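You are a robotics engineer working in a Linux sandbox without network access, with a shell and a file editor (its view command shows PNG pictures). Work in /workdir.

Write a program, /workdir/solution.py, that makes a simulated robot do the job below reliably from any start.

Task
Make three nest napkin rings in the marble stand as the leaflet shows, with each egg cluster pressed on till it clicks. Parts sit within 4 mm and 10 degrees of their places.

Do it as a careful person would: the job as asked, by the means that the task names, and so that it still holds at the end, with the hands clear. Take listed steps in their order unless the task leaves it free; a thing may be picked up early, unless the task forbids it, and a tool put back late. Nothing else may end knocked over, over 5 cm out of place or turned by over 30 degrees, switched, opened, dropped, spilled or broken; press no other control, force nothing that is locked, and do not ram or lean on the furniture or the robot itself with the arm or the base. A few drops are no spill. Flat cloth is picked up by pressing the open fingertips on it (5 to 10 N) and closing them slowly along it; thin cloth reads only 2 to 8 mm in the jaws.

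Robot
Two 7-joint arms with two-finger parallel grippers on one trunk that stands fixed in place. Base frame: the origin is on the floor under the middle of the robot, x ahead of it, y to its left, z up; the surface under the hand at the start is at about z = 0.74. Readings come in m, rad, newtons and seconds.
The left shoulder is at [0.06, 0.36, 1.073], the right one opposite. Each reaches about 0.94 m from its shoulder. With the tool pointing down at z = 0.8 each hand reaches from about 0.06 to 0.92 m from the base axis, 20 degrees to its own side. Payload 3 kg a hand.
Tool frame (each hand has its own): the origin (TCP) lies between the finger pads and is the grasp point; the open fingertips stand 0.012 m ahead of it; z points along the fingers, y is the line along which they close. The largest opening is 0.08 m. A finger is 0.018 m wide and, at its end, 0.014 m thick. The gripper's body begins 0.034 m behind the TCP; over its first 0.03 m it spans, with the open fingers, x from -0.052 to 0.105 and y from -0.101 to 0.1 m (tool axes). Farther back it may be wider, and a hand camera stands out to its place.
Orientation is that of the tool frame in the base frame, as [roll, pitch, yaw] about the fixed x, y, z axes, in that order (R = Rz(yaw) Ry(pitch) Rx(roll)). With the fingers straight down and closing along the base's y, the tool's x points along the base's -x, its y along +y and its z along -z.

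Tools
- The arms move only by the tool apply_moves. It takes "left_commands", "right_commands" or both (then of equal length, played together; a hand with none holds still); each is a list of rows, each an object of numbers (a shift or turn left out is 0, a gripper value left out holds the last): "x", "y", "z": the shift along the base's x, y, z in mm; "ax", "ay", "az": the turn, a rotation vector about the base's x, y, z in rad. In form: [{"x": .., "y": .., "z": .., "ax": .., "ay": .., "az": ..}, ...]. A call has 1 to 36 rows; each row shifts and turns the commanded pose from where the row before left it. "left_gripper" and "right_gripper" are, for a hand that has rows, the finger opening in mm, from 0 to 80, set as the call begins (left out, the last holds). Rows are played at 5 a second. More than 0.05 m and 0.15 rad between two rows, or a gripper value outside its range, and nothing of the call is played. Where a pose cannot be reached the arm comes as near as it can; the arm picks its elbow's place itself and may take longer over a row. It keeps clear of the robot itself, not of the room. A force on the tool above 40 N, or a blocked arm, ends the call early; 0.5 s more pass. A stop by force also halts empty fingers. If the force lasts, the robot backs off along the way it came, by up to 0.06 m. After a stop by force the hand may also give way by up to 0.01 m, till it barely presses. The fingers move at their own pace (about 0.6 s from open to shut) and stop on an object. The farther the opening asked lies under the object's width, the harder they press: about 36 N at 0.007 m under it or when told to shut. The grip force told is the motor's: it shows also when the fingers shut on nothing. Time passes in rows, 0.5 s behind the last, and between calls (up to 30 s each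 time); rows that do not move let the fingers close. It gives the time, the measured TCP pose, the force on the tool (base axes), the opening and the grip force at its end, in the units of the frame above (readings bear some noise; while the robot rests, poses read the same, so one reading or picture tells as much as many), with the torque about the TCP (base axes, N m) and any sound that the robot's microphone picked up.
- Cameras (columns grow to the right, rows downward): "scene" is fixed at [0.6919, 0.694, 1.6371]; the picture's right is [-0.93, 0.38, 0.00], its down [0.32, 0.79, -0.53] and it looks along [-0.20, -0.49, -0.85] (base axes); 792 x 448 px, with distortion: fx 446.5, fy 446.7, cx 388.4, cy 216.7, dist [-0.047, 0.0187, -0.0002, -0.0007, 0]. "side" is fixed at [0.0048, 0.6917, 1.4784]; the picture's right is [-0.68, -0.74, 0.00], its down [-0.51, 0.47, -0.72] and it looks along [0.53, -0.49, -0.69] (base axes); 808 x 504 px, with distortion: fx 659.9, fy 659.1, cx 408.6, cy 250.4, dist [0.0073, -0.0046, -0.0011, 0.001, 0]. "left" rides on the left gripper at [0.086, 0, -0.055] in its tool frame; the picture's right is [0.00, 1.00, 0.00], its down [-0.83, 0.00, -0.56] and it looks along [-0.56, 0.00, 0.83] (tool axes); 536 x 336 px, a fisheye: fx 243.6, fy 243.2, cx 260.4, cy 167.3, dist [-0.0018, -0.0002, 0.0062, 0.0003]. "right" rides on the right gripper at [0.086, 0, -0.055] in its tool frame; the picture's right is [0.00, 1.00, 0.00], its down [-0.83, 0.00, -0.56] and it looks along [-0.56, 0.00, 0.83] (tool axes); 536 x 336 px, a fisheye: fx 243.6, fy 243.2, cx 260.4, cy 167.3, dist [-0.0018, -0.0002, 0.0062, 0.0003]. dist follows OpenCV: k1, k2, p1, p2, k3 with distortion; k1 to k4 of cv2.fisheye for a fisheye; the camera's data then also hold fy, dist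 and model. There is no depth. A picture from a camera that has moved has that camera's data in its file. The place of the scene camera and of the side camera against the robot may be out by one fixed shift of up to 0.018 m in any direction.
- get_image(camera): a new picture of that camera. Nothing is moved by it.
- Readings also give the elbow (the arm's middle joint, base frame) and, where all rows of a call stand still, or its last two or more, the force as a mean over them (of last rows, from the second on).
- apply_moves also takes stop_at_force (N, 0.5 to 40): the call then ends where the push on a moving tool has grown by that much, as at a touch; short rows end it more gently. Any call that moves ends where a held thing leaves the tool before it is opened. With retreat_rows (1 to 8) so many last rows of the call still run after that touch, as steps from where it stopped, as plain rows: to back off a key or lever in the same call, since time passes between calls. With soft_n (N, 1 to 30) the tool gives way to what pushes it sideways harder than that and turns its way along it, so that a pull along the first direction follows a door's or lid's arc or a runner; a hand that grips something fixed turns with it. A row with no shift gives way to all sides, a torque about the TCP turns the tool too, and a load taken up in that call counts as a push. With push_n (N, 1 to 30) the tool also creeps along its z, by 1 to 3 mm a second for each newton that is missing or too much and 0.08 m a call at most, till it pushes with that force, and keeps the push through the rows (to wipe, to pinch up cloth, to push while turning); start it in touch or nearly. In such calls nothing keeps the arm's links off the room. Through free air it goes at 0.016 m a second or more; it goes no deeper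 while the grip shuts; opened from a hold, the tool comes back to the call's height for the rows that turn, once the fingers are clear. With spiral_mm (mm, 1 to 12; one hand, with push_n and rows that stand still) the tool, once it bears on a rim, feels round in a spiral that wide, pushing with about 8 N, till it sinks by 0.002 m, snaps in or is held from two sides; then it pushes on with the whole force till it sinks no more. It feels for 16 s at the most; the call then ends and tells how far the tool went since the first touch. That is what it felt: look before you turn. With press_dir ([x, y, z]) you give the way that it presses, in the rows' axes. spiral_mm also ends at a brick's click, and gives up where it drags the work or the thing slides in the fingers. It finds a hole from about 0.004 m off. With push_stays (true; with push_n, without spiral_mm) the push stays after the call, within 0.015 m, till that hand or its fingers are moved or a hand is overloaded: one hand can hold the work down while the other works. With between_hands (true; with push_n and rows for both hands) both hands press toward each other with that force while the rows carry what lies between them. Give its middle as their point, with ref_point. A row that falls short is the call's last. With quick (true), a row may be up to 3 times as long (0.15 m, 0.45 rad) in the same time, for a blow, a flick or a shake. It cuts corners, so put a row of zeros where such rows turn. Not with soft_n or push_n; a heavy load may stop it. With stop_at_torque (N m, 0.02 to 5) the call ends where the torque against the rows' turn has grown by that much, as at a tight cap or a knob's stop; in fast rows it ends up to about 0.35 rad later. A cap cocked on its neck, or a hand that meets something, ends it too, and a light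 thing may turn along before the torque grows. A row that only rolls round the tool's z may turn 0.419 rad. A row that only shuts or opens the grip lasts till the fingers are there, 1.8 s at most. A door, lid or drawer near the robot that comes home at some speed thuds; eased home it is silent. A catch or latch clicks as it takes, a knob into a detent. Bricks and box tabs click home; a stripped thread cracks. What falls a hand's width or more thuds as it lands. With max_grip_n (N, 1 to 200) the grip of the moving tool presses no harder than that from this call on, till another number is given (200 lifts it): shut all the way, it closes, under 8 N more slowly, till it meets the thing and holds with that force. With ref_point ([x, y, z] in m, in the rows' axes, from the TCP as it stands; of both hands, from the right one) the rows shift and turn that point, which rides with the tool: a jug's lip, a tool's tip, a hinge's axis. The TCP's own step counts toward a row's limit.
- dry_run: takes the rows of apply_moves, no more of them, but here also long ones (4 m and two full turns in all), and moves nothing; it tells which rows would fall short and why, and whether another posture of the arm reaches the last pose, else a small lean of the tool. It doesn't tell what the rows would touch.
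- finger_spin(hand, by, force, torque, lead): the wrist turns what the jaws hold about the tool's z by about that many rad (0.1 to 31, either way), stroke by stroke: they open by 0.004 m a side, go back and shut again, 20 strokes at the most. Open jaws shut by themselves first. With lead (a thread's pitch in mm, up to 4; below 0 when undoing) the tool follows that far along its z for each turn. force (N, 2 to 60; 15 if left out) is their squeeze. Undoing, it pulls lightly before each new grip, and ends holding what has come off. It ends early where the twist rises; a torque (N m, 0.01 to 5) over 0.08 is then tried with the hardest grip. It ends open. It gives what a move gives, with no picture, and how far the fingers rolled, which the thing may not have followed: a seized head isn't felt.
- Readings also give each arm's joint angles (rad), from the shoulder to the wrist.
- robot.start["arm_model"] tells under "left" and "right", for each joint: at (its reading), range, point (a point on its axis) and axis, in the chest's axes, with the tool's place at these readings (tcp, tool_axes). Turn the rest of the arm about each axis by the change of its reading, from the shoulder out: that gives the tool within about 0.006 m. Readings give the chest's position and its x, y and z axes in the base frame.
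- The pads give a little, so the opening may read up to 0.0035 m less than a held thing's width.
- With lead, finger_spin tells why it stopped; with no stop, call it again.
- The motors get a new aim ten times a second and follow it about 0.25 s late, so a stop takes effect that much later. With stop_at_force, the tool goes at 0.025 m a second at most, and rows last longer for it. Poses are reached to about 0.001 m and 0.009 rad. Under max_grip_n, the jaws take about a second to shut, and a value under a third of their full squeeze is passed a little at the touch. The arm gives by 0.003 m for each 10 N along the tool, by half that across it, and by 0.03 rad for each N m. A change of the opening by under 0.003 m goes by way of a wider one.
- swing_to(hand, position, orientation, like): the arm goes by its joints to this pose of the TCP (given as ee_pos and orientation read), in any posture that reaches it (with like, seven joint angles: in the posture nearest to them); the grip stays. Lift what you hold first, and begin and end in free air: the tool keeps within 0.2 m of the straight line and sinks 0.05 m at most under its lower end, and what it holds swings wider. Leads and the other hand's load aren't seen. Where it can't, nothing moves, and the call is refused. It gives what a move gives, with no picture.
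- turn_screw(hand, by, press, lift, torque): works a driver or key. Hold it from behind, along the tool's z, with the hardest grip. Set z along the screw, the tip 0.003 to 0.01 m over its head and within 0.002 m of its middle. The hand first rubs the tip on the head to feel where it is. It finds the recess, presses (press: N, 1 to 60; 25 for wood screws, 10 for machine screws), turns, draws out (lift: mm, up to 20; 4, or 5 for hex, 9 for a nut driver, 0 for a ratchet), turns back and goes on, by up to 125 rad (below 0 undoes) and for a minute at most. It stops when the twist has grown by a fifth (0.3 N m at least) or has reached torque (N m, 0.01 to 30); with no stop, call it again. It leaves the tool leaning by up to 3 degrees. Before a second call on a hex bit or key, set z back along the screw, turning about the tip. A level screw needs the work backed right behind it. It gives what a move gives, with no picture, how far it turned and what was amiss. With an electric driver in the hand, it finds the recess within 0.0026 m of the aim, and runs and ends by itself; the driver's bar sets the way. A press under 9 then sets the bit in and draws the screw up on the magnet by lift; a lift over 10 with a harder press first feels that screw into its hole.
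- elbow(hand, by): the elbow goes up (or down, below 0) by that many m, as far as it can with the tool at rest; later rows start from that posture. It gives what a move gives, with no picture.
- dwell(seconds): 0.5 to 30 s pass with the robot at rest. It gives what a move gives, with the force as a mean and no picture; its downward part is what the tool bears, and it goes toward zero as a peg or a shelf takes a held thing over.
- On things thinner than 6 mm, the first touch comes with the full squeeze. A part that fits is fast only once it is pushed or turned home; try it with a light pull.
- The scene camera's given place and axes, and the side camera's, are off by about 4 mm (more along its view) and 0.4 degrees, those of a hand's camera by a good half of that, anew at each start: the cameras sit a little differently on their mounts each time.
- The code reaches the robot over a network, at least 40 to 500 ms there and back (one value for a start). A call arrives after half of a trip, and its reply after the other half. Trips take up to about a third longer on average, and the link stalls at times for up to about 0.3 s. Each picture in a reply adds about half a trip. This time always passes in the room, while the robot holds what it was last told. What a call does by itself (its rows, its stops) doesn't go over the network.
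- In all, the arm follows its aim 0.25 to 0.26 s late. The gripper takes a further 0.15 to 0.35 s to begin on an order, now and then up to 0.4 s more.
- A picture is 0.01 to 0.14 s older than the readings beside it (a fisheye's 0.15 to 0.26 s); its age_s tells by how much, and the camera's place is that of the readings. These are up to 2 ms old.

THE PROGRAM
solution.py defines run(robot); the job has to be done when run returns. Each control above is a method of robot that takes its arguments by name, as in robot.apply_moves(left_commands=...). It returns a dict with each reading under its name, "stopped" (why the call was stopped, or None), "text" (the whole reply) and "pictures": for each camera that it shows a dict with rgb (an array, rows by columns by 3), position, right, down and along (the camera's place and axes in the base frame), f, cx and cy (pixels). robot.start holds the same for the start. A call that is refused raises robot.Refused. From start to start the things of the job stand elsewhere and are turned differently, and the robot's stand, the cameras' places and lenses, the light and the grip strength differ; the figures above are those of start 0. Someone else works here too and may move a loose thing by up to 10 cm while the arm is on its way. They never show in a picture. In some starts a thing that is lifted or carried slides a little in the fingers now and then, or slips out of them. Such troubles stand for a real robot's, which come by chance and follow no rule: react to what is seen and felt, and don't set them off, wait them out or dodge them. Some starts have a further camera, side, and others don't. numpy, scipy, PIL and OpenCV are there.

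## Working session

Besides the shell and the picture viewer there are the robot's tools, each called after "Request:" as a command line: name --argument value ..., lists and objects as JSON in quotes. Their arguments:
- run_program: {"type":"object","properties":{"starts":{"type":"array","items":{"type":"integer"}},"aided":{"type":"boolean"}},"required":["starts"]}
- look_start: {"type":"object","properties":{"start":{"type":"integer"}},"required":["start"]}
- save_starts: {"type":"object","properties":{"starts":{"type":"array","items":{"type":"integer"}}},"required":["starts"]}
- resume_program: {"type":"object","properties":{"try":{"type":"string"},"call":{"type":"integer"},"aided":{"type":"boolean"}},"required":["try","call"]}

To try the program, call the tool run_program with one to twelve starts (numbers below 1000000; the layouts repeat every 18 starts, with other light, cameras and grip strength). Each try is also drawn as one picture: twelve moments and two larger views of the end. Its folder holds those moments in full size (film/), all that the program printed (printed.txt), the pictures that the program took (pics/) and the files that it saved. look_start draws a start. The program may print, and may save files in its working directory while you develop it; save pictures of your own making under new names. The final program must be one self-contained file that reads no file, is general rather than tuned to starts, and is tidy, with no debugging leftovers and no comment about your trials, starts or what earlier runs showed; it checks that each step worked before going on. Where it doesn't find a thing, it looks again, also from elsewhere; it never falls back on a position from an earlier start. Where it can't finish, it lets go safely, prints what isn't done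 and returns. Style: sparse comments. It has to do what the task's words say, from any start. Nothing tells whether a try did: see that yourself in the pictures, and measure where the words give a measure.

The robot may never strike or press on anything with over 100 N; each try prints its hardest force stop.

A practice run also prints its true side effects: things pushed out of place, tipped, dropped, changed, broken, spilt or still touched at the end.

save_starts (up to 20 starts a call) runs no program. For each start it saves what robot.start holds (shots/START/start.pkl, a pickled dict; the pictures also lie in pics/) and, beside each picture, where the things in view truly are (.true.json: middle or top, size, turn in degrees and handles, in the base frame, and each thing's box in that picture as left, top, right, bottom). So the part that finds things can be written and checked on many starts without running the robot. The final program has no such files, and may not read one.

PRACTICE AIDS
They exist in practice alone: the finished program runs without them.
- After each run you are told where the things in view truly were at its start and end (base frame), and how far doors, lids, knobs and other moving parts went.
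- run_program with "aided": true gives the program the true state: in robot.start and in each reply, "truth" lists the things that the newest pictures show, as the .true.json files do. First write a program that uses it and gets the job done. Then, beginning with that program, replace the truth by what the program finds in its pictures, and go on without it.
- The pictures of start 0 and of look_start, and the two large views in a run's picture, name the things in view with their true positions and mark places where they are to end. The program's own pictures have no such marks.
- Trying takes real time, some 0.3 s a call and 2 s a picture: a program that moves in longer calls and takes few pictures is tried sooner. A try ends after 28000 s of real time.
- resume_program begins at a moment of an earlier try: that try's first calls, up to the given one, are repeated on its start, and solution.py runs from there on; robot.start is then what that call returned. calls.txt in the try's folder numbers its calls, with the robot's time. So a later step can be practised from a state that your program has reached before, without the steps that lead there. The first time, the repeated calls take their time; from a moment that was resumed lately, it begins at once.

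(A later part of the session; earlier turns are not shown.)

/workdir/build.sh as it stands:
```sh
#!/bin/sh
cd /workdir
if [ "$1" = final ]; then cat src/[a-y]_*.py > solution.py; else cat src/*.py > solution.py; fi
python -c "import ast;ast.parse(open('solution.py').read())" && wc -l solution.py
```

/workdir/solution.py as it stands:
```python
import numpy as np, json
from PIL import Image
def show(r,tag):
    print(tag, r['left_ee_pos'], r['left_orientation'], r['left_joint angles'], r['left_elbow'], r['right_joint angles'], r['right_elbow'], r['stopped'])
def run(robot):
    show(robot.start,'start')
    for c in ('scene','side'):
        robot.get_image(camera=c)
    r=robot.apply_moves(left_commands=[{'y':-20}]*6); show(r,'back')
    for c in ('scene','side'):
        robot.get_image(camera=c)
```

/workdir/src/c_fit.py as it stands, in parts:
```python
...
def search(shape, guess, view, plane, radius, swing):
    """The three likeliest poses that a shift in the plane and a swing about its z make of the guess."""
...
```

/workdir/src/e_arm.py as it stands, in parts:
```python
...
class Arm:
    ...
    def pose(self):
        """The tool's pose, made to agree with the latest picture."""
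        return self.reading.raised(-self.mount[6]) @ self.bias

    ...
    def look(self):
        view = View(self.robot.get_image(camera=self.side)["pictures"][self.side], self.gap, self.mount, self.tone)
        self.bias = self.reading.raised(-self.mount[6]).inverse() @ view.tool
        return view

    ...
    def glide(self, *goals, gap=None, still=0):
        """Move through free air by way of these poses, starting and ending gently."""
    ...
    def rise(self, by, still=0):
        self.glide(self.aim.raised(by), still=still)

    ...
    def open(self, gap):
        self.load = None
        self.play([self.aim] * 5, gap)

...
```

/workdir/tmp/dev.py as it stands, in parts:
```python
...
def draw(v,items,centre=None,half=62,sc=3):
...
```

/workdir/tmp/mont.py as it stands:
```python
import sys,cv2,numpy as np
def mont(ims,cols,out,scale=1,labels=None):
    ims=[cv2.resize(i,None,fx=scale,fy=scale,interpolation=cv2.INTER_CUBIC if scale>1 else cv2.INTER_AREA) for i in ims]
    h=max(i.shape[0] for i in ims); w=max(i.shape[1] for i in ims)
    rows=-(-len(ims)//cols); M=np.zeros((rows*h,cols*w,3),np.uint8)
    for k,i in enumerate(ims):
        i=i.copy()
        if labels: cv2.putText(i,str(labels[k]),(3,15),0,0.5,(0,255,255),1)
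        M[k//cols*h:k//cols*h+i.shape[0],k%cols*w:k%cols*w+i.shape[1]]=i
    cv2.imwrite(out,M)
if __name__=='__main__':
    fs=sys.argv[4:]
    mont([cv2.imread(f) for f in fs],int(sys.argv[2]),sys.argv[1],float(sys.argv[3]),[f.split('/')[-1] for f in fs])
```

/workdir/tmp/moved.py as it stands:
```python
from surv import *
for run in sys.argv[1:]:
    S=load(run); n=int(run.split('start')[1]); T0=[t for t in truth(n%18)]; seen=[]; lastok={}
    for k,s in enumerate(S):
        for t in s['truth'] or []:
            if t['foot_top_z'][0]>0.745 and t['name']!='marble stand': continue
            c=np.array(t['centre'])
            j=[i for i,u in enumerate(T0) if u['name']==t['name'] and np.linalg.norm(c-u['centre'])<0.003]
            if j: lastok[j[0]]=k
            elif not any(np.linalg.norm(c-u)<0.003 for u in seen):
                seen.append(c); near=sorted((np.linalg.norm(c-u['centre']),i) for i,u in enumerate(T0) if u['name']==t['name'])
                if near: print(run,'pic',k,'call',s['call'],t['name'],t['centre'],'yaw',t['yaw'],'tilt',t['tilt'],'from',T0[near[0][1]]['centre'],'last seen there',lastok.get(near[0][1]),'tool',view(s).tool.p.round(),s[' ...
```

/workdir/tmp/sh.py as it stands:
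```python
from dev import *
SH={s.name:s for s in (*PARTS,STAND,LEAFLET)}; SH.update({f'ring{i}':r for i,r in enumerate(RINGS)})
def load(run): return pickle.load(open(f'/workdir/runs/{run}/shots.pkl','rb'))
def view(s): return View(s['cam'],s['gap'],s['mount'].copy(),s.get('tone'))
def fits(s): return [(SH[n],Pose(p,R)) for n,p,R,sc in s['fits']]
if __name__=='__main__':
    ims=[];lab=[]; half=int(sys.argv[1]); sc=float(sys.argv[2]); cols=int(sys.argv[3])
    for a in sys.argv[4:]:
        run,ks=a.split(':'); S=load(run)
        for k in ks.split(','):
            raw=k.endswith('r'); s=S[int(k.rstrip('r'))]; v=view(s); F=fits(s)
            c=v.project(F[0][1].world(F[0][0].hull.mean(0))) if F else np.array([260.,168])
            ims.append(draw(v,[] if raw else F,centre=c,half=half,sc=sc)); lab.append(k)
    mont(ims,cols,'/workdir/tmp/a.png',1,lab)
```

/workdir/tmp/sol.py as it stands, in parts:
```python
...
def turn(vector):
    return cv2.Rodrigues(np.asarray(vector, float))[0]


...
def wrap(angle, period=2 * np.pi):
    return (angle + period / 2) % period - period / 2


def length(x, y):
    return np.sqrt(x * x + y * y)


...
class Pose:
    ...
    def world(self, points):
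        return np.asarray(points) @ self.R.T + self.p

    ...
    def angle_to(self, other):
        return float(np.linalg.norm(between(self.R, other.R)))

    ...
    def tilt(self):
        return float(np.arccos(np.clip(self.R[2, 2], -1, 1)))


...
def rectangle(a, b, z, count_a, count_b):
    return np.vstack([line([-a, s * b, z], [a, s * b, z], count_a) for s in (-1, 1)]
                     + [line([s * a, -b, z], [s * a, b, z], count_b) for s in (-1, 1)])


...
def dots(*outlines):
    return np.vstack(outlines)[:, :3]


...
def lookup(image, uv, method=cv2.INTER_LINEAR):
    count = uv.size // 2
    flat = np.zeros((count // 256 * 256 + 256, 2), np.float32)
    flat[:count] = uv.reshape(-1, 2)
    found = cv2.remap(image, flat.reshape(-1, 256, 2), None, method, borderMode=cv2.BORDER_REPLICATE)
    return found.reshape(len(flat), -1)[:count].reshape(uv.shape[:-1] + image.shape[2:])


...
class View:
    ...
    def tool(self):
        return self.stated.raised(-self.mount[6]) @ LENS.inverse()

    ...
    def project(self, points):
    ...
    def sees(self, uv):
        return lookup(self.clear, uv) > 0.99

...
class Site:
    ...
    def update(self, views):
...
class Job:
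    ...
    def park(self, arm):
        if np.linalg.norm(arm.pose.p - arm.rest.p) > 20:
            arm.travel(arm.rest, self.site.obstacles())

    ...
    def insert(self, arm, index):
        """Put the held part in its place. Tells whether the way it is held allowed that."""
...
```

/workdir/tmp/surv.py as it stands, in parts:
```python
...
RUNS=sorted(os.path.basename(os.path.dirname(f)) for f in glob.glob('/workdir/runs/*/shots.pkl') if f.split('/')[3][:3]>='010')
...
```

Request:
resume_program --try "012_start21" --call 390

```text
start 21: the program ran to its end; ended at 739 s after 5 calls; force stops 0; side effects: none; picture: runs/013_start21/film.png
truly, at the start (base frame, m): marble stand middle [0.589, 0.057, 0.751], turned -87.0 degrees; steel hoop middle [0.417, 0.038, 0.773], turned -105.0 degrees; fern sprig middle [0.681, 0.458, 0.744], turned 142.0 degrees; twig nest middle [0.486, 0.094, 0.747], turned 106.0 degrees; steel hoop middle [0.387, 0.172, 0.773], turned 176.0 degrees; fern sprig middle [0.534, 0.307, 0.744], turned -62.0 degrees; twig nest middle [0.61, -0.191, 0.747], turned 141.0 degrees; steel hoop middle [0.747, 0.074, 0.773], turned 37.0 degrees; fern sprig middle [0.484, 0.43, 0.744], turned 175.0 degrees; twig nest middle [0.464, -0.1, 0.747], turned -34.0 degrees; egg cluster middle [0.662, -0.095, 0.753], turned 85.0 degrees; egg cluster middle [0.664, -0.023, 0.753], turned -84.0 degrees; egg cluster middle [0.74, -0.185, 0.753], turned -18.0 degrees; leaflet middle [0.906, 0.064, 0.873], turned -92.0 degrees
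truly, at the end (base frame, m): marble stand middle [0.589, 0.057, 0.751], turned -87.0 degrees; steel hoop middle [0.418, 0.091, 0.758], turned 71.0 degrees; fern sprig middle [0.681, 0.458, 0.744], turned 142.0 degrees; twig nest middle [0.486, 0.094, 0.747], turned 106.0 degrees; steel hoop middle [0.387, 0.172, 0.773], turned 176.0 degrees; fern sprig middle [0.534, 0.307, 0.744], turned -62.0 degrees; twig nest middle [0.61, -0.191, 0.747], turned 141.0 degrees; steel hoop middle [0.705, 0.076, 0.773], turned 43.0 degrees; fern sprig middle [0.484, 0.43, 0.744], turned 175.0 degrees; twig nest middle [0.464, -0.1, 0.747], turned -34.0 degrees; egg cluster middle [0.662, -0.095, 0.753], turned 85.0 degrees; egg cluster middle [0.664, -0.023, 0.753], turned -84.0 degrees; egg cluster middle [0.74, -0.185, 0.753], turned -18.0 degrees
start [0.4697, 0.5179, 1.0952] [3.1, -0.014, 2.316] [-0.3, -0.367, -0.052, 2.402, -0.054, 1.073, -1.15] [0.0266, 0.3525, 1.3962] [-0.052, -0.737, -0.213, 2.859, -0.168, 1.016, -0.12] [-0.0939, -0.3713, 1.3635] None
back [0.4699, 0.399, 1.0959] [3.098, -0.016, 2.316] [-0.19, -0.452, 0.101, 2.47, 0.005, 1.096, -0.927] [0.0001, 0.3373, 1.3918] [-0.052, -0.737, -0.213, 2.859, -0.168, 1.016, -0.12] [-0.0939, -0.3713, 1.3635] None
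```

```bash
cd /workdir; python - <<'E'
import re
P=[]
for l in open('runs/012_start21/log.txt'):
    m=re.search(r'^\[(\d+) .*\] look (\d+) left \[([^\]]*)\] yaw (\S+) tilt (\S+)',l)
    if m and int(m.group(2))<=70: P.append(int(m.group(2)))
import pickle,sys
sys.path.insert(0,'tmp')
from sh import *
S=load('012_start21')
L=[(view(S[k]).tool.p.round().tolist(),Rotation.from_matrix(view(S[k]).tool.R).as_rotvec().round(3).tolist()) for k in P]
open('tmp/elbow_tail.py','w').write('''
L=%r
def run(robot):
    job=Job(robot); arm=job.arms[1]; job.park(job.arms[0]); last={}
    read=arm.read
    def rd(r): last.update(r); read(r)
    arm.read=rd
    f=open('log.txt','w')
    def show(): print(arm.pose.p.round(), round(np.degrees(Pose(R=arm.pose.R@DOWN).yaw)), round(180-np.degrees(arm.pose.tilt)), last['left_joint angles'], last['left_elbow'], (last['stopped'] or '')[:70], file=f, flush=True)
    try:
        for p,r in L:
            arm.glide(Pose([p[0],p[1],max(p[2],135)],turn(r))); show()
        arm.rise(150); show()
        arm.glide(arm.rest); show()
    except Setback as e:
        show(); print(e)
    for c in ('scene','side'): robot.get_image(camera=c)
'''%L)
E
./build.sh final; cat tmp/elbow_tail.py >> solution.py
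```

```text
1246 solution.py
```

Request:
run_program --starts '[21]' --aided true

```text
start 21: the program ran to its end; ended at 93 s after 42 calls; force stops 0; side effects: none; picture: runs/014_start21/film.png
truly, at the start (base frame, m): marble stand middle [0.589, 0.057, 0.751], turned -87.0 degrees; steel hoop middle [0.417, 0.038, 0.773], turned -105.0 degrees; fern sprig middle [0.681, 0.458, 0.744], turned 142.0 degrees; twig nest middle [0.486, 0.094, 0.747], turned 106.0 degrees; steel hoop middle [0.387, 0.172, 0.773], turned 176.0 degrees; fern sprig middle [0.534, 0.307, 0.744], turned -62.0 degrees; twig nest middle [0.61, -0.191, 0.747], turned 141.0 degrees; steel hoop middle [0.747, 0.074, 0.773], turned 37.0 degrees; fern sprig middle [0.484, 0.43, 0.744], turned 175.0 degrees; twig nest middle [0.464, -0.1, 0.747], turned -34.0 degrees; egg cluster middle [0.662, -0.095, 0.753], turned 85.0 degrees; egg cluster middle [0.664, -0.023, 0.753], turned -84.0 degrees; egg cluster middle [0.74, -0.185, 0.753], turned -18.0 degrees; leaflet middle [0.906, 0.064, 0.873], turned -92.0 degrees
truly, at the end (base frame, m): marble stand middle [0.589, 0.057, 0.751], turned -87.0 degrees; steel hoop middle [0.417, 0.038, 0.773], turned -105.0 degrees; fern sprig middle [0.681, 0.458, 0.744], turned 142.0 degrees; twig nest middle [0.486, 0.094, 0.747], turned 106.0 degrees; steel hoop middle [0.387, 0.172, 0.773], turned 176.0 degrees; fern sprig middle [0.534, 0.307, 0.744], turned -62.0 degrees; twig nest middle [0.61, -0.191, 0.747], turned 141.0 degrees; steel hoop middle [0.747, 0.074, 0.773], turned 37.0 degrees; fern sprig middle [0.484, 0.43, 0.744], turned 175.0 degrees; twig nest middle [0.464, -0.1, 0.747], turned -34.0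 degrees; egg cluster middle [0.662, -0.095, 0.753], turned 85.0 degrees; egg cluster middle [0.664, -0.023, 0.753], turned -84.0 degrees; egg cluster middle [0.74, -0.185, 0.753], turned -18.0 degrees
the left arm was stopped: stopped in row 15 (left hand): the arm was blocked (forearm on something outside); the commanded pose is now the measured one
```

```bash
cd /workdir; awk 'NR%3==0 || NR>60' runs/014_start21/log.txt | cut -c1-200; ls runs/014_start21/pics
```

```text
[645. 430. 220.] 0 0 [-0.058, 0.251, -0.065, 2.04, 0.023, 0.85, -0.136] [0.2175, 0.3727, 1.3597] 
[620. -30. 134.] 30 15 [0.532, 0.613, 0.127, 1.744, -0.478, 0.742, 1.501] [0.2674, 0.2263, 1.2823] 
[620. -30. 134.] -60 0 [0.138, 0.731, 0.56, 1.646, -0.473, 0.904, -0.162] [0.314, 0.2771, 1.2643] 
[398.  37. 135.] -105 0 [-0.26, 0.234, 0.977, 2.496, -0.363, 0.546, -0.81] [0.1893, 0.3227, 1.3689] 
[375.  75. 135.] -106 0 [-0.401, 0.051, 1.119, 2.648, -0.096, 0.473, -1.04] [0.1369, 0.3123, 1.3889] 
[378.  21. 135.] -106 0 [-0.23, 0.225, 1.004, 2.506, -0.367, 0.546, -0.771] [0.1868, 0.3152, 1.3684] 
[375.  54. 135.] -123 0 [-0.489, 0.176, 1.21, 2.592, -0.344, 0.513, -1.134] [0.1715, 0.331, 1.3802] 
[425.   0. 135.] -123 0 [-0.211, 0.4, 0.958, 2.332, -0.546, 0.648, -0.991] [0.2381, 0.3291, 1.3435] 
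[375.  25. 135.] -123 0 [-0.342, 0.248, 1.105, 2.52, -0.424, 0.548, -1.033] [0.1888, 0.329, 1.3723] 
[726.  76. 136.] -3 0 [-0.098, 0.904, 0.686, 1.414, -0.614, 1.042, 0.656] [0.3516, 0.3372, 1.2179] 
[400. 200. 135.] -3 0 [-0.66, -0.229, 1.203, 2.789, 0.48, 0.476, 0.047] [0.0746, 0.2736, 1.3867] 
[632. 129. 136.] 40 0 [-0.255, 0.583, 0.677, 1.944, -0.508, 0.785, 1.41] [0.2938, 0.3663, 1.2998] 
000_left.json
000_left.png
000_right.json
000_right.png
000_scene.json
000_scene.png
000_side.json
000_side.png
054_scene.json
054_scene.png
055_side.json
055_side.png
```

```bash
cd /workdir; tail -5 runs/014_start21/log.txt | cut -c1-200; python - <<'E'
import sys; sys.path.insert(0,'tmp')
from mont import mont
import cv2
mont([cv2.imread('runs/014_start21/pics/'+f) for f in ('054_scene.png','055_side.png')],2,'tmp/a.png',0.85)
import pickle
s=pickle.load(open('shots/3/start.pkl','rb')); print(s['arm_model']['left']); 
print([ (i,pickle.load(open(f'shots/{i}/start.pkl','rb'))['chest position'], [ (k,v['position']) for k,v in pickle.load(open(f'shots/{i}/start.pkl','rb'))['pictures'].items() if k in('side','scene')]) for i in (0,3,7)])
E
```

```text
[405. 205. 135.] -3 0 [-0.686, -0.216, 1.203, 2.782, 0.456, 0.475, 0.044] [0.0772, 0.2754, 1.3878] 
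[700. 124. 136.] -3 0 [-0.258, 0.803, 0.745, 1.637, -0.637, 0.96, 0.668] [0.334, 0.3758, 1.2482] 
[632. 129. 136.] 40 0 [-0.255, 0.583, 0.677, 1.944, -0.508, 0.785, 1.41] [0.2938, 0.3663, 1.2998] 
[632. 128. 136.] -40 0 [-0.443, 0.71, 0.908, 1.916, -0.733, 0.888, 0.148] [0.3112, 0.4067, 1.2781] 
[484. 426. 136.] -96 0 [-1.71, 0.513, 1.449, 2.574, -0.864, 0.695, -1.218] [0.1195, 0.5345, 1.3435] stopped in row 15 (left hand): the arm was blocked (forearm on somethi
{'at': [0.31608, -0.13177, 0.09896, 2.4117, 0.01728, 0.86115, 0.40247], 'range': [[-2.86234, 2.86234], [-1.72788, 1.72788], [-2.86234, 2.86234], [0.10472, 3.03687], [-2.86234, 2.86234], [-0.57596, 3.12414], [-3.64774, 2.07694]], 'point': [[0.06, 0.36, 0.0], [0.06, 0.36, 0.0], [0.0206, 0.3729, 0.3133], [0.0954, 0.3399, 0.324], [0.4122, 0.2032, 0.1364], [0.4122, 0.2032, 0.1364], [0.4932, 0.1687, 0.0294]], 'axis': [[0.0, 0.0, -1.0], [0.3109, 0.9505, 0.0], [0.1248, -0.0408, -0.9913], [0.4024, 0.9154, 0.013], [-0.6978, 0.2975, 0.6516], [0.3921, 0.9199, -0.0002], [0.0001, 0.0001, 1.0]], 'slides': [False, False, False, False, False, False, False], 'tcp': [0.4931, 0.1687, -0.0706], 'tool_axes': [[-1.0, 0.0004, 0.0001], [0.0004, 1.0, -0.0001], [-0.0001, -0.0001, -1.0]]}
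[(0, [0.0001, 0.0, 1.073], [('scene', array([0.6919, 0.694 , 1.6371])), ('side', array([0.0048, 0.6917, 1.4784]))]), (3, [-0.0, 0.0002, 1.0728], [('scene', array([ 0.8539, -0.7091,  1.7857])), ('side', array([ 0.2441, -0.0647,  2.1255]))]), (7, [-0.0, 0.0, 1.0729], [('scene', array([ 0.8402, -0.2874,  1.6726])), ('side', array([0.1831, 0.1088, 1.7679]))])]
```

View /workdir/tmp/a.png

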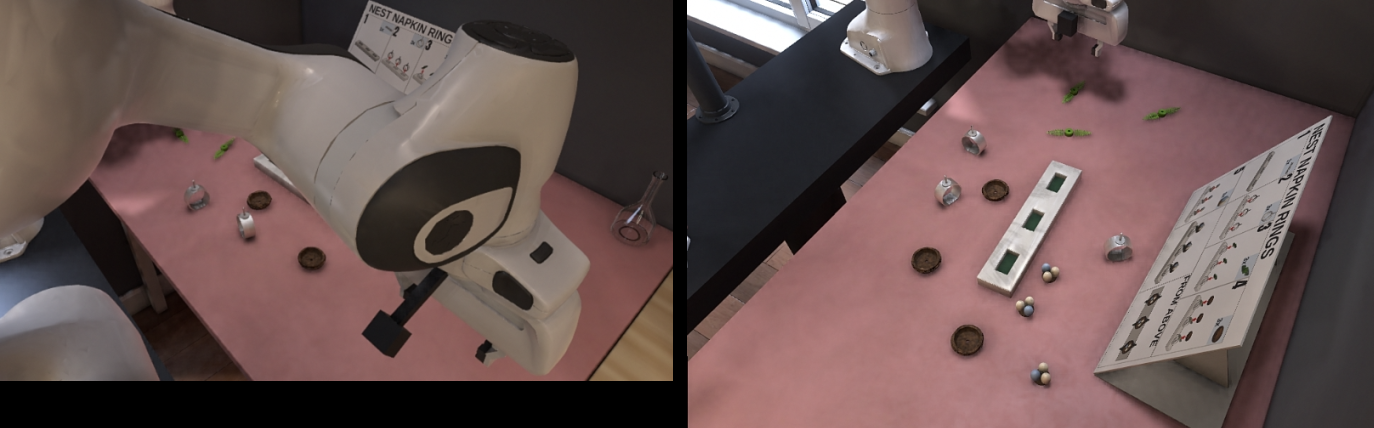

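```bash
cd /workdir
python - <<'E'
s=open('tmp/elbow_tail.py').read()
s=s.replace("arm.glide(Pose([p[0],p[1],max(p[2],135)],turn(r))); show()","""arm.glide(Pose([p[0],p[1],max(p[2],135)],turn(r))); show()
            if abs(sw())>45:
                a=arm.pose; t=last['clock']; s0=sw(); o=robot.elbow(hand='left',by=0.15); arm.read(o); print('   ELBOW',round(s0),round(sw()),(arm.pose.p-a.p).round(1),round(np.degrees(arm.pose.angle_to(a)),2),round(last['clock']-t,1),[l for l in o['text'].split('\\\\n') if not l.startswith(('left_','right_','chest','clock','truth'))][:3],file=f)""".replace('\\\\n','\\n'))
s=s.replace("    try:\n","""    def sw():
        w=arm.pose.p-207*arm.pose.R[:,2]-arm.shoulder; e=np.array(last['left_elbow'])*1000-arm.shoulder
        return (w[0]*e[1]-w[1]*e[0])/length(*w[:2])
    try:
""",1).replace("last['left_elbow'], (last","round(sw()), (last").replace("    for c in ('scene','side'): robot.get_image(camera=c)\n","")
open('tmp/elbow_tail.py','w').write(s)
E
./build.sh final; cat tmp/elbow_tail.py >> solution.py; python -c "import ast;ast.parse(open('solution.py').read())"
```

```text
1246 solution.py
```

Request:
run_program --starts '[21]' --aided true

```text
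start 21: the program ran to its end; ended at 201 s after 79 calls; force stops 0; side effects: none; picture: runs/015_start21/film.png
truly, at the start (base frame, m): marble stand middle [0.589, 0.057, 0.751], turned -87.0 degrees; steel hoop middle [0.417, 0.038, 0.773], turned -105.0 degrees; fern sprig middle [0.681, 0.458, 0.744], turned 142.0 degrees; twig nest middle [0.486, 0.094, 0.747], turned 106.0 degrees; steel hoop middle [0.387, 0.172, 0.773], turned 176.0 degrees; fern sprig middle [0.534, 0.307, 0.744], turned -62.0 degrees; twig nest middle [0.61, -0.191, 0.747], turned 141.0 degrees; steel hoop middle [0.747, 0.074, 0.773], turned 37.0 degrees; fern sprig middle [0.484, 0.43, 0.744], turned 175.0 degrees; twig nest middle [0.464, -0.1, 0.747], turned -34.0 degrees; egg cluster middle [0.662, -0.095, 0.753], turned 85.0 degrees; egg cluster middle [0.664, -0.023, 0.753], turned -84.0 degrees; egg cluster middle [0.74, -0.185, 0.753], turned -18.0 degrees; leaflet middle [0.906, 0.064, 0.873], turned -92.0 degrees
truly, at the end (base frame, m): marble stand middle [0.589, 0.057, 0.751], turned -87.0 degrees; steel hoop middle [0.417, 0.038, 0.773], turned -105.0 degrees; fern sprig middle [0.681, 0.458, 0.744], turned 142.0 degrees; twig nest middle [0.486, 0.094, 0.747], turned 106.0 degrees; steel hoop middle [0.387, 0.172, 0.773], turned 176.0 degrees; fern sprig middle [0.534, 0.307, 0.744], turned -62.0 degrees; twig nest middle [0.61, -0.191, 0.747], turned 141.0 degrees; steel hoop middle [0.747, 0.074, 0.773], turned 37.0 degrees; fern sprig middle [0.484, 0.43, 0.744], turned 175.0 degrees; twig nest middle [0.464, -0.1, 0.747], turned -34.0 degrees; egg cluster middle [0.662, -0.095, 0.753], turned 85.0 degrees; egg cluster middle [0.664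, -0.023, 0.753], turned -84.0 degrees; egg cluster middle [0.74, -0.185, 0.753], turned -18.0 degrees
```

```bash
cd /workdir; cat runs/015_start21/log.txt | cut -c1-250 | head -60
```

```text
[420. 130. 220.] 0 0 [0.386, -0.19, 0.187, 2.602, 0.052, 0.728, 0.529] -14 
[645. 130. 220.] 0 0 [0.283, 0.36, 0.099, 1.881, -0.044, 0.904, 0.401] 9 
[645. 430. 220.] 0 0 [-0.058, 0.251, -0.065, 2.042, 0.023, 0.85, -0.136] -6 
[420. 431. 220.] 0 0 [-0.103, -0.377, -0.098, 2.784, -0.054, 0.733, -0.155] 12 
[620. -31. 135.] 60 0 [0.442, 0.649, 0.194, 1.662, -0.152, 0.85, 1.744] 26 
[620. -31. 134.] 30 15 [0.531, 0.611, 0.131, 1.747, -0.478, 0.742, 1.503] 25 
[621. -30. 134.] 0 1 [0.297, 0.674, 0.363, 1.663, -0.305, 0.855, 0.787] 53 
   ELBOW 53 23 [ 0.1 -0.2  0.3] 0.11 1.1 ['left hand out of reach, approached as far as the arm can: row 1']
[620. -30. 134.] -30 20 [0.433, 0.883, 0.257, 1.216, -0.166, 1.41, 0.162] 30 
[620. -30. 135.] -60 0 [0.311, 0.672, 0.349, 1.658, -0.288, 0.866, -0.269] 49 
   ELBOW 49 9 [ 0.1 -0.3 -0.1] 0.13 1.2 ['left hand out of reach, approached as far as the arm can: row 1']
[415.  36. 135.] -105 0 [0.445, 0.157, 0.286, 2.464, -0.089, 0.532, -1.033] 14 
[400.  25. 135.] -105 0 [0.466, 0.15, 0.302, 2.475, -0.091, 0.529, -0.993] 14 
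[398.  37. 135.] -105 0 [0.454, 0.129, 0.298, 2.506, -0.077, 0.517, -1.011] 14 
[375.  50. 135.] -106 0 [0.456, 0.066, 0.316, 2.592, -0.045, 0.489, -1.033] 6 
[367.  38. 135.] -106 0 [0.473, 0.075, 0.33, 2.583, -0.052, 0.492, -0.993] 9 
[375.  75. 134.] -106 0 [0.429, 0.024, 0.304, 2.649, -0.016, 0.469, -1.094] 4 
[365.  77. 135.] -106 0 [0.436, 0.003, 0.311, 2.674, -0.005, 0.466, -1.091] 2 
[375.  25. 135.] -106 0 [0.475, 0.112, 0.332, 2.532, -0.077, 0.51, -0.972] 12 
[378.  20. 135.] -106 0 [0.476, 0.12, 0.332, 2.522, -0.086, 0.499, -0.972] 16 
[748.  73. 135.] -143 0 [0.225, 0.859, 0.241, 1.3, -0.215, 1.011, -1.993] 29 
[374.  50. 136.] -143 0 [0.295, 0.068, 0.473, 2.594, -0.072, 0.492, -1.667] 12 
[375.  54. 135.] -123 0 [0.309, 0.061, 0.454, 2.606, -0.061, 0.48, -1.337] 7 
[400.   0. 135.] -123 0 [0.354, 0.204, 0.443, 2.416, -0.157, 0.548, -1.22] 30 
[400.  -1. 135.] -123 0 [0.356, 0.206, 0.443, 2.412, -0.159, 0.548, -1.218] 30 
[425.   0. 135.] -124 0 [0.344, 0.246, 0.421, 2.354, -0.188, 0.572, -1.243] 34 
[425.  -2. 135.] -123 0 [0.347, 0.25, 0.421, 2.349, -0.192, 0.574, -1.237] 35 
[375.  26. 134.] -123 0 [0.335, 0.115, 0.466, 2.538, -0.112, 0.503, -1.257] 18 
[375.  25. 135.] -123 0 [0.332, 0.117, 0.469, 2.534, -0.096, 0.504, -1.272] 18 
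[385. 172. 136.] -5 0 [0.202, -0.108, 0.344, 2.808, 0.089, 0.431, 0.382] -14 
[725.  75. 135.] -4 0 [0.241, 0.777, 0.211, 1.442, -0.183, 0.948, 0.438] 29 
[726.  75. 135.] -3 0 [0.243, 0.78, 0.209, 1.435, -0.182, 0.949, 0.445] 26 
[452. 199. 136.] -3 0 [0.113, 0.017, 0.274, 2.655, -0.012, 0.468, 0.342] 2 
[450. 205. 134.] -3 0 [0.11, 0.012, 0.269, 2.667, -0.009, 0.464, 0.339] 2 
[401. 200. 135.] -3 0 [0.154, -0.101, 0.302, 2.805, 0.068, 0.429, 0.344] -9 
[405. 205. 135.] -3 0 [0.145, -0.094, 0.291, 2.798, 0.063, 0.433, 0.33] -9 
[700. 124. 135.] -3 0 [0.183, 0.646, 0.197, 1.67, -0.161, 0.84, 0.401] 28 
[632. 129. 135.] 40 0 [0.312, 0.466, 0.073, 1.965, -0.051, 0.712, 1.117] 11 
[632. 128. 135.] -40 0 [0.087, 0.489, 0.312, 1.957, -0.218, 0.73, -0.173] 40 
[484. 429. 135.] -96 0 [-0.48, 0.035, 0.312, 2.639, -0.023, 0.466, -1.817] 5 
[400. 201. 134.] -96 0 [-0.138, -0.119, 0.613, 2.806, 0.154, 0.433, -1.339] -25 
[401. 198. 134.] -95 0 [-0.14, -0.112, 0.616, 2.8, 0.147, 0.435, -1.319] -22 
[375. 150. 135.] -95 0 [-0.066, -0.113, 0.693, 2.796, 0.162, 0.436, -1.185] -24 
[376. 149. 134.] -95 0 [-0.065, -0.108, 0.688, 2.791, 0.176, 0.44, -1.201] -25 
[451. 200. 135.] -95 1 [-0.188, 0.021, 0.572, 2.651, -0.014, 0.483, -1.267] 6 
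[680. 457. 134.] 52 0 [-0.211, 0.494, 0.059, 1.918, -0.044, 0.731, 0.78] 10 
[724. 200. 135.] 52 0 [0.12, 0.644, 0.136, 1.662, -0.112, 0.843, 1.211] 17 
[725. 198. 135.] -128 0 [-0.333, 0.785, 0.695, 1.635, -0.602, 0.941, -1.655] 102 
   ELBOW 102 7 [ 0.2 -0.1  0.4] 0.17 1.6 ['left hand out of reach, approached as far as the arm can: row 1']
[724.  50. 134.] -128 0 [0.386, 0.799, 0.068, 1.384, -0.058, 0.963, -1.768] 9 
[725.  49. 135.] -128 0 [0.391, 0.801, 0.065, 1.382, -0.065, 0.96, -1.761] 10 
[725.  48. 136.] -127 12 [0.51, 0.784, -0.044, 1.424, -0.222, 0.913, -1.609] 1 
[724. 201. 135.] -128 0 [0.185, 0.641, 0.059, 1.667, -0.056, 0.834, -1.967] 9 
[534. 307. 135.] 28 0 [0.56, 0.157, -0.433, 2.482, 0.145, 0.517, 0.49] -23 
[475.   0. 134.] 28 0 [0.953, 0.314, -0.236, 2.229, 0.126, 0.606, 1.122] -20 
[475.  -0. 135.] -152 1 [0.468, 0.318, 0.244, 2.22, -0.145, 0.623, -1.833] 24 
[486.  95. 135.] -20 0 [0.689, 0.199, -0.129, 2.396, 0.044, 0.55, 0.173] -10 
[475.  76. 135.] -20 0 [0.717, 0.202, -0.113, 2.389, 0.038, 0.552, 0.23] -8 
[464.  71. 135.] -114 0 [0.508, 0.188, 0.11, 2.412, -0.049, 0.541, -1.333] 7 
[475.  75. 135.] -114 0 [0.494, 0.202, 0.105, 2.391, -0.047, 0.55, -1.353] 8 
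```

```bash
cd /workdir/tmp; grep -B9 'fingers met' ../runs/012_start18/log.txt | cut -c1-170; grep 'site stand' ../runs/012_start18/log.txt; python - <<'E'
from surv import *
import re
S=load('012_start18'); k=[i for i,s in enumerate(S) if s['call']==269][0]
print(k,[(t['name'],t['centre'],t['yaw']) for t in S[k]['truth']])
mont([draw(view(S[k]),fits(S[k]),half=0,sc=1.3)],1,'a.png',1)
E
```

```text
[266 550s] look 48 left [725.3 299.7 130. ] yaw -40.8 tilt 0.0 bias [-0.4 -0.3 -0.4] [0. 0. 0.]
[266 550s] DROP ('f', 40, 0, 0, 1, 4) {'name': 'fern sprig', 'centre': [0.725, 0.301, 0.744], 'size': [0.023, 0.094, 0.009], 'yaw': 49.0, 'tilt': 0, 'foot_top_z': [0.74, 
[266 550s] CHOOSE fern [725. 301.   0.] yaw 49.0 tilt 0.0 left  [725.  301.   13.5] yaw -41.0 tilt 0.0
[267 552s]     l 3 [0.1 1.1 0. ] {'left_gripper': 34.0} -> [724.8 301.6 870.3] gap 48.1 F [0.2, -0.4, 0.5]  
[268 554s]     l 6 [  0.   -0.  -74.3] {'left_gripper': 34.0} -> [724.7 302.4 796. ] gap 34.1 F [-0.6, 0.1, 0.0]  
[269 554s] look 49 left [725.  301.8  55.4] yaw -40.8 tilt 0.2 bias [-0.6 -0.3 -0.4] [-0.  -0.   0.1]
[269 554s] fit fern [725.1 300.1   0. ] yaw 49.0 tilt 0.0 off [-0.7 -0.6  0. ] rot [0. 0. 0.] score 0.69 e 0.69 c 1.00 n 68
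[270 556s]     l 3 [  0.   -1.  -26.9] {} -> [725.6 301.2 777.3] gap 34.2 F [-4.1, 2.5, 17.5]  
[271 558s]     l 8 [  0.    0.  -23.2] {'stop_at_force': 4} -> [725.9 301.5 777.6] gap 34.1 F [-0.3, 0.5, 2.6] stopped in row 2 (left hand): the force on the tool changed
[271 558s] SETBACK the fingers met something beside a fern
[18 34s] site stand [427.4 304.6   0. ] yaw -19.7 tilt 0.0 leaflet [823.4 238.1   0. ] yaw 3.2 tilt 0.0 
[597 1183s] site stand [422.3 308.6   0. ] yaw -19.6 tilt 0.0 leaflet [819.2 243.    0. ] yaw 2.9 tilt 0.0 
49 [('marble stand', [0.423, 0.309, 0.751], -20.0), ('steel hoop', [0.45, -0.049, 0.773], 64.0), ('fern sprig', [0.52, 0.528, 0.744], -172.0), ('twig nest', [0.586, -0.046, 0.747], 136.0), ('steel hoop', [0.495, 0.054, 0.773], 86.0), ('fern sprig', [0.376, 0.05, 0.744], 143.0), ('twig nest', [0.737, -0.125, 0.747], 158.0), ('steel hoop', [0.419, 0.164, 0.773], 144.0), ('fern sprig', [0.725, 0.301, 0.744], 49.0), ('twig nest', [0.533, 0.185, 0.747], -91.0), ('egg cluster', [0.71, 0.275, 0.753], -162.0), ('egg cluster', [0.647, 0.111, 0.753], -12.0), ('egg cluster', [0.736, 0.133, 0.753], 28.0), ('leaflet', [0.912, 0.248, 0.873], -87.0)]
```

View /workdir/tmp/a.png

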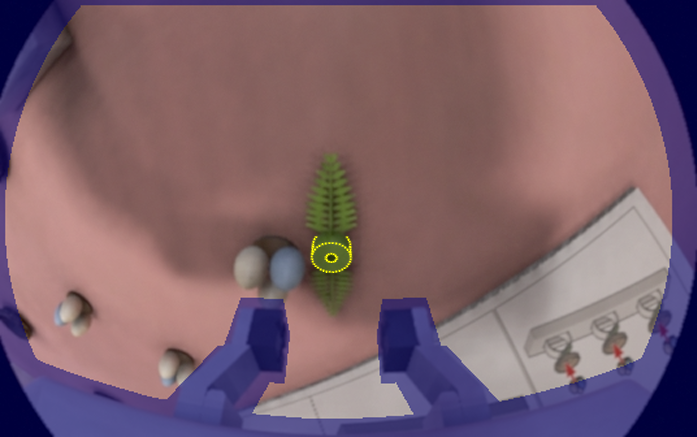

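```bash
cd /workdir/tmp; python moved.py 012_start18 | grep -E 'egg' | head -3; python - <<'E'
from surv import *
S=load('012_start18')
for k,s in enumerate(S[:50]):
    e=[t['centre'] for t in s['truth'] if t['name']=='egg cluster' and t['centre'][1]>0.19]
    if k>36: print(k,s['call'],view(s).tool.p.round(),s['load'],e)
E
grep -E '^\[(21[0-9]|22[0-9]) ' ../runs/012_start18/log.txt | cut -c1-130 | head -0
```

```text
012_start18 pic 8 call 27 egg cluster [0.711, 0.284, 0.753] yaw -159.0 tilt 0 from [0.676, 0.204, 0.753] last seen there 7 tool [650. 180. 100.] None
012_start18 pic 48 call 266 egg cluster [0.71, 0.275, 0.753] yaw -162.0 tilt 0 from [0.676, 0.204, 0.753] last seen there 7 tool [725. 300. 130.] None
012_start18 pic 81 call 465 egg cluster [0.636, 0.137, 0.753] yaw -10.0 tilt 0 from [0.647, 0.111, 0.753] last seen there 80 tool [625. 125. 130.] None
37 195 [400.  50.  94.] None [[0.711, 0.284, 0.753]]
38 204 [375.  -0. 130.] None [[0.711, 0.284, 0.753]]
39 207 [374.  -0.  95.] None [[0.711, 0.284, 0.753]]
40 216 [450. -49. 129.] None [[0.711, 0.284, 0.753]]
41 219 [666. 297.  56.] None [[0.711, 0.284, 0.753]]
42 228 [675. 325. 130.] None [[0.711, 0.284, 0.753]]
43 231 [675. 326.  56.] None [[0.711, 0.284, 0.753]]
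44 240 [375.  50. 130.] None [[0.711, 0.284, 0.753]]
45 244 [375.  51.  57.] None [[0.711, 0.284, 0.753]]
46 253 [375.  51. 130.] None [[0.711, 0.284, 0.753]]
47 256 [729. 407.  57.] None [[0.711, 0.284, 0.753]]
48 266 [725. 300. 130.] None [[0.71, 0.275, 0.753]]
49 269 [725. 302.  55.] None [[0.71, 0.275, 0.753]]
```

```bash
cd /workdir/tmp
cat > t4.py <<'E'
from surv import *
E_=[];G=[];F=[]
for run in RUNS:
    if run[:3]=='012' or not os.path.exists(f'/workdir/runs/{run}/shots.pkl'): continue
    S=load(run)
    for k,s in enumerate(S):
        for n,p,R,sc in s['fits']:
            if n=='fern' and p[2]>30 and s['truth']:
                t=min((t for t in s['truth'] if t['name']=='fern sprig'),key=lambda t:np.linalg.norm(np.array(t['centre'])*1000-p-[0,0,744]))
                e=np.degrees(wrap(Pose(p,R).yaw-rad(t['yaw']),np.pi)); v=view(s)
                prior=np.degrees(wrap((v.tool@Pose(*s['held'])).yaw-rad(t['yaw']),np.pi)) if s['load'] else 0
                E_.append((bool(s['load']),e,prior))
                if abs(e)>2.2 or abs(prior)>2.2: print(run,k,s['load'],round(e,1),'prior',round(prior,1),t['tilt'])
                if not s['load']:
                    uv=v.project(Pose(p,R).world(FERN.patches[1][1])); G.append(lookup(v.tones-v.table_tone,uv[v.sees(uv)]))
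            if n=='ring0' and s['load']:
                v=view(s); uv=v.project(Pose(p,R).world(dots(rectangle(15,5,11,4,2)))); uv=uv[v.sees(uv)]; F.append(lookup(v.tones-v.table_tone,uv))
E_=np.array(E_)
for h in (0,1): print(h,E_[E_[:,0]==h][:,1:].std(0),(E_[:,0]==h).sum())
for X in (G,F): print(np.percentile(np.vstack(X),[5,25,50,75,95],axis=0).T)
E
python t4.py
```

```text
011_start19 38 fern -0.6 prior -5.9 0
011_start28 23 fern -4.3 prior 0.2 1
011_start33 27 fern 0.4 prior 4.9 1
011_start35 29 fern -0.3 prior 2.5 2
0 [0.49 0.  ] 42
1 [0.79 1.26] 46
[[-0.59 -0.54 -0.41 -0.13 -0.07]
 [-0.76 -0.57 -0.4  -0.21 -0.1 ]
 [-0.92 -0.65 -0.45 -0.3   0.01]]
[[-0.73 -0.69 -0.66 -0.6  -0.32]
 [-0.32 -0.27 -0.24 -0.21 -0.04]
 [-2.31 -2.03 -1.67 -1.35 -0.74]]
```

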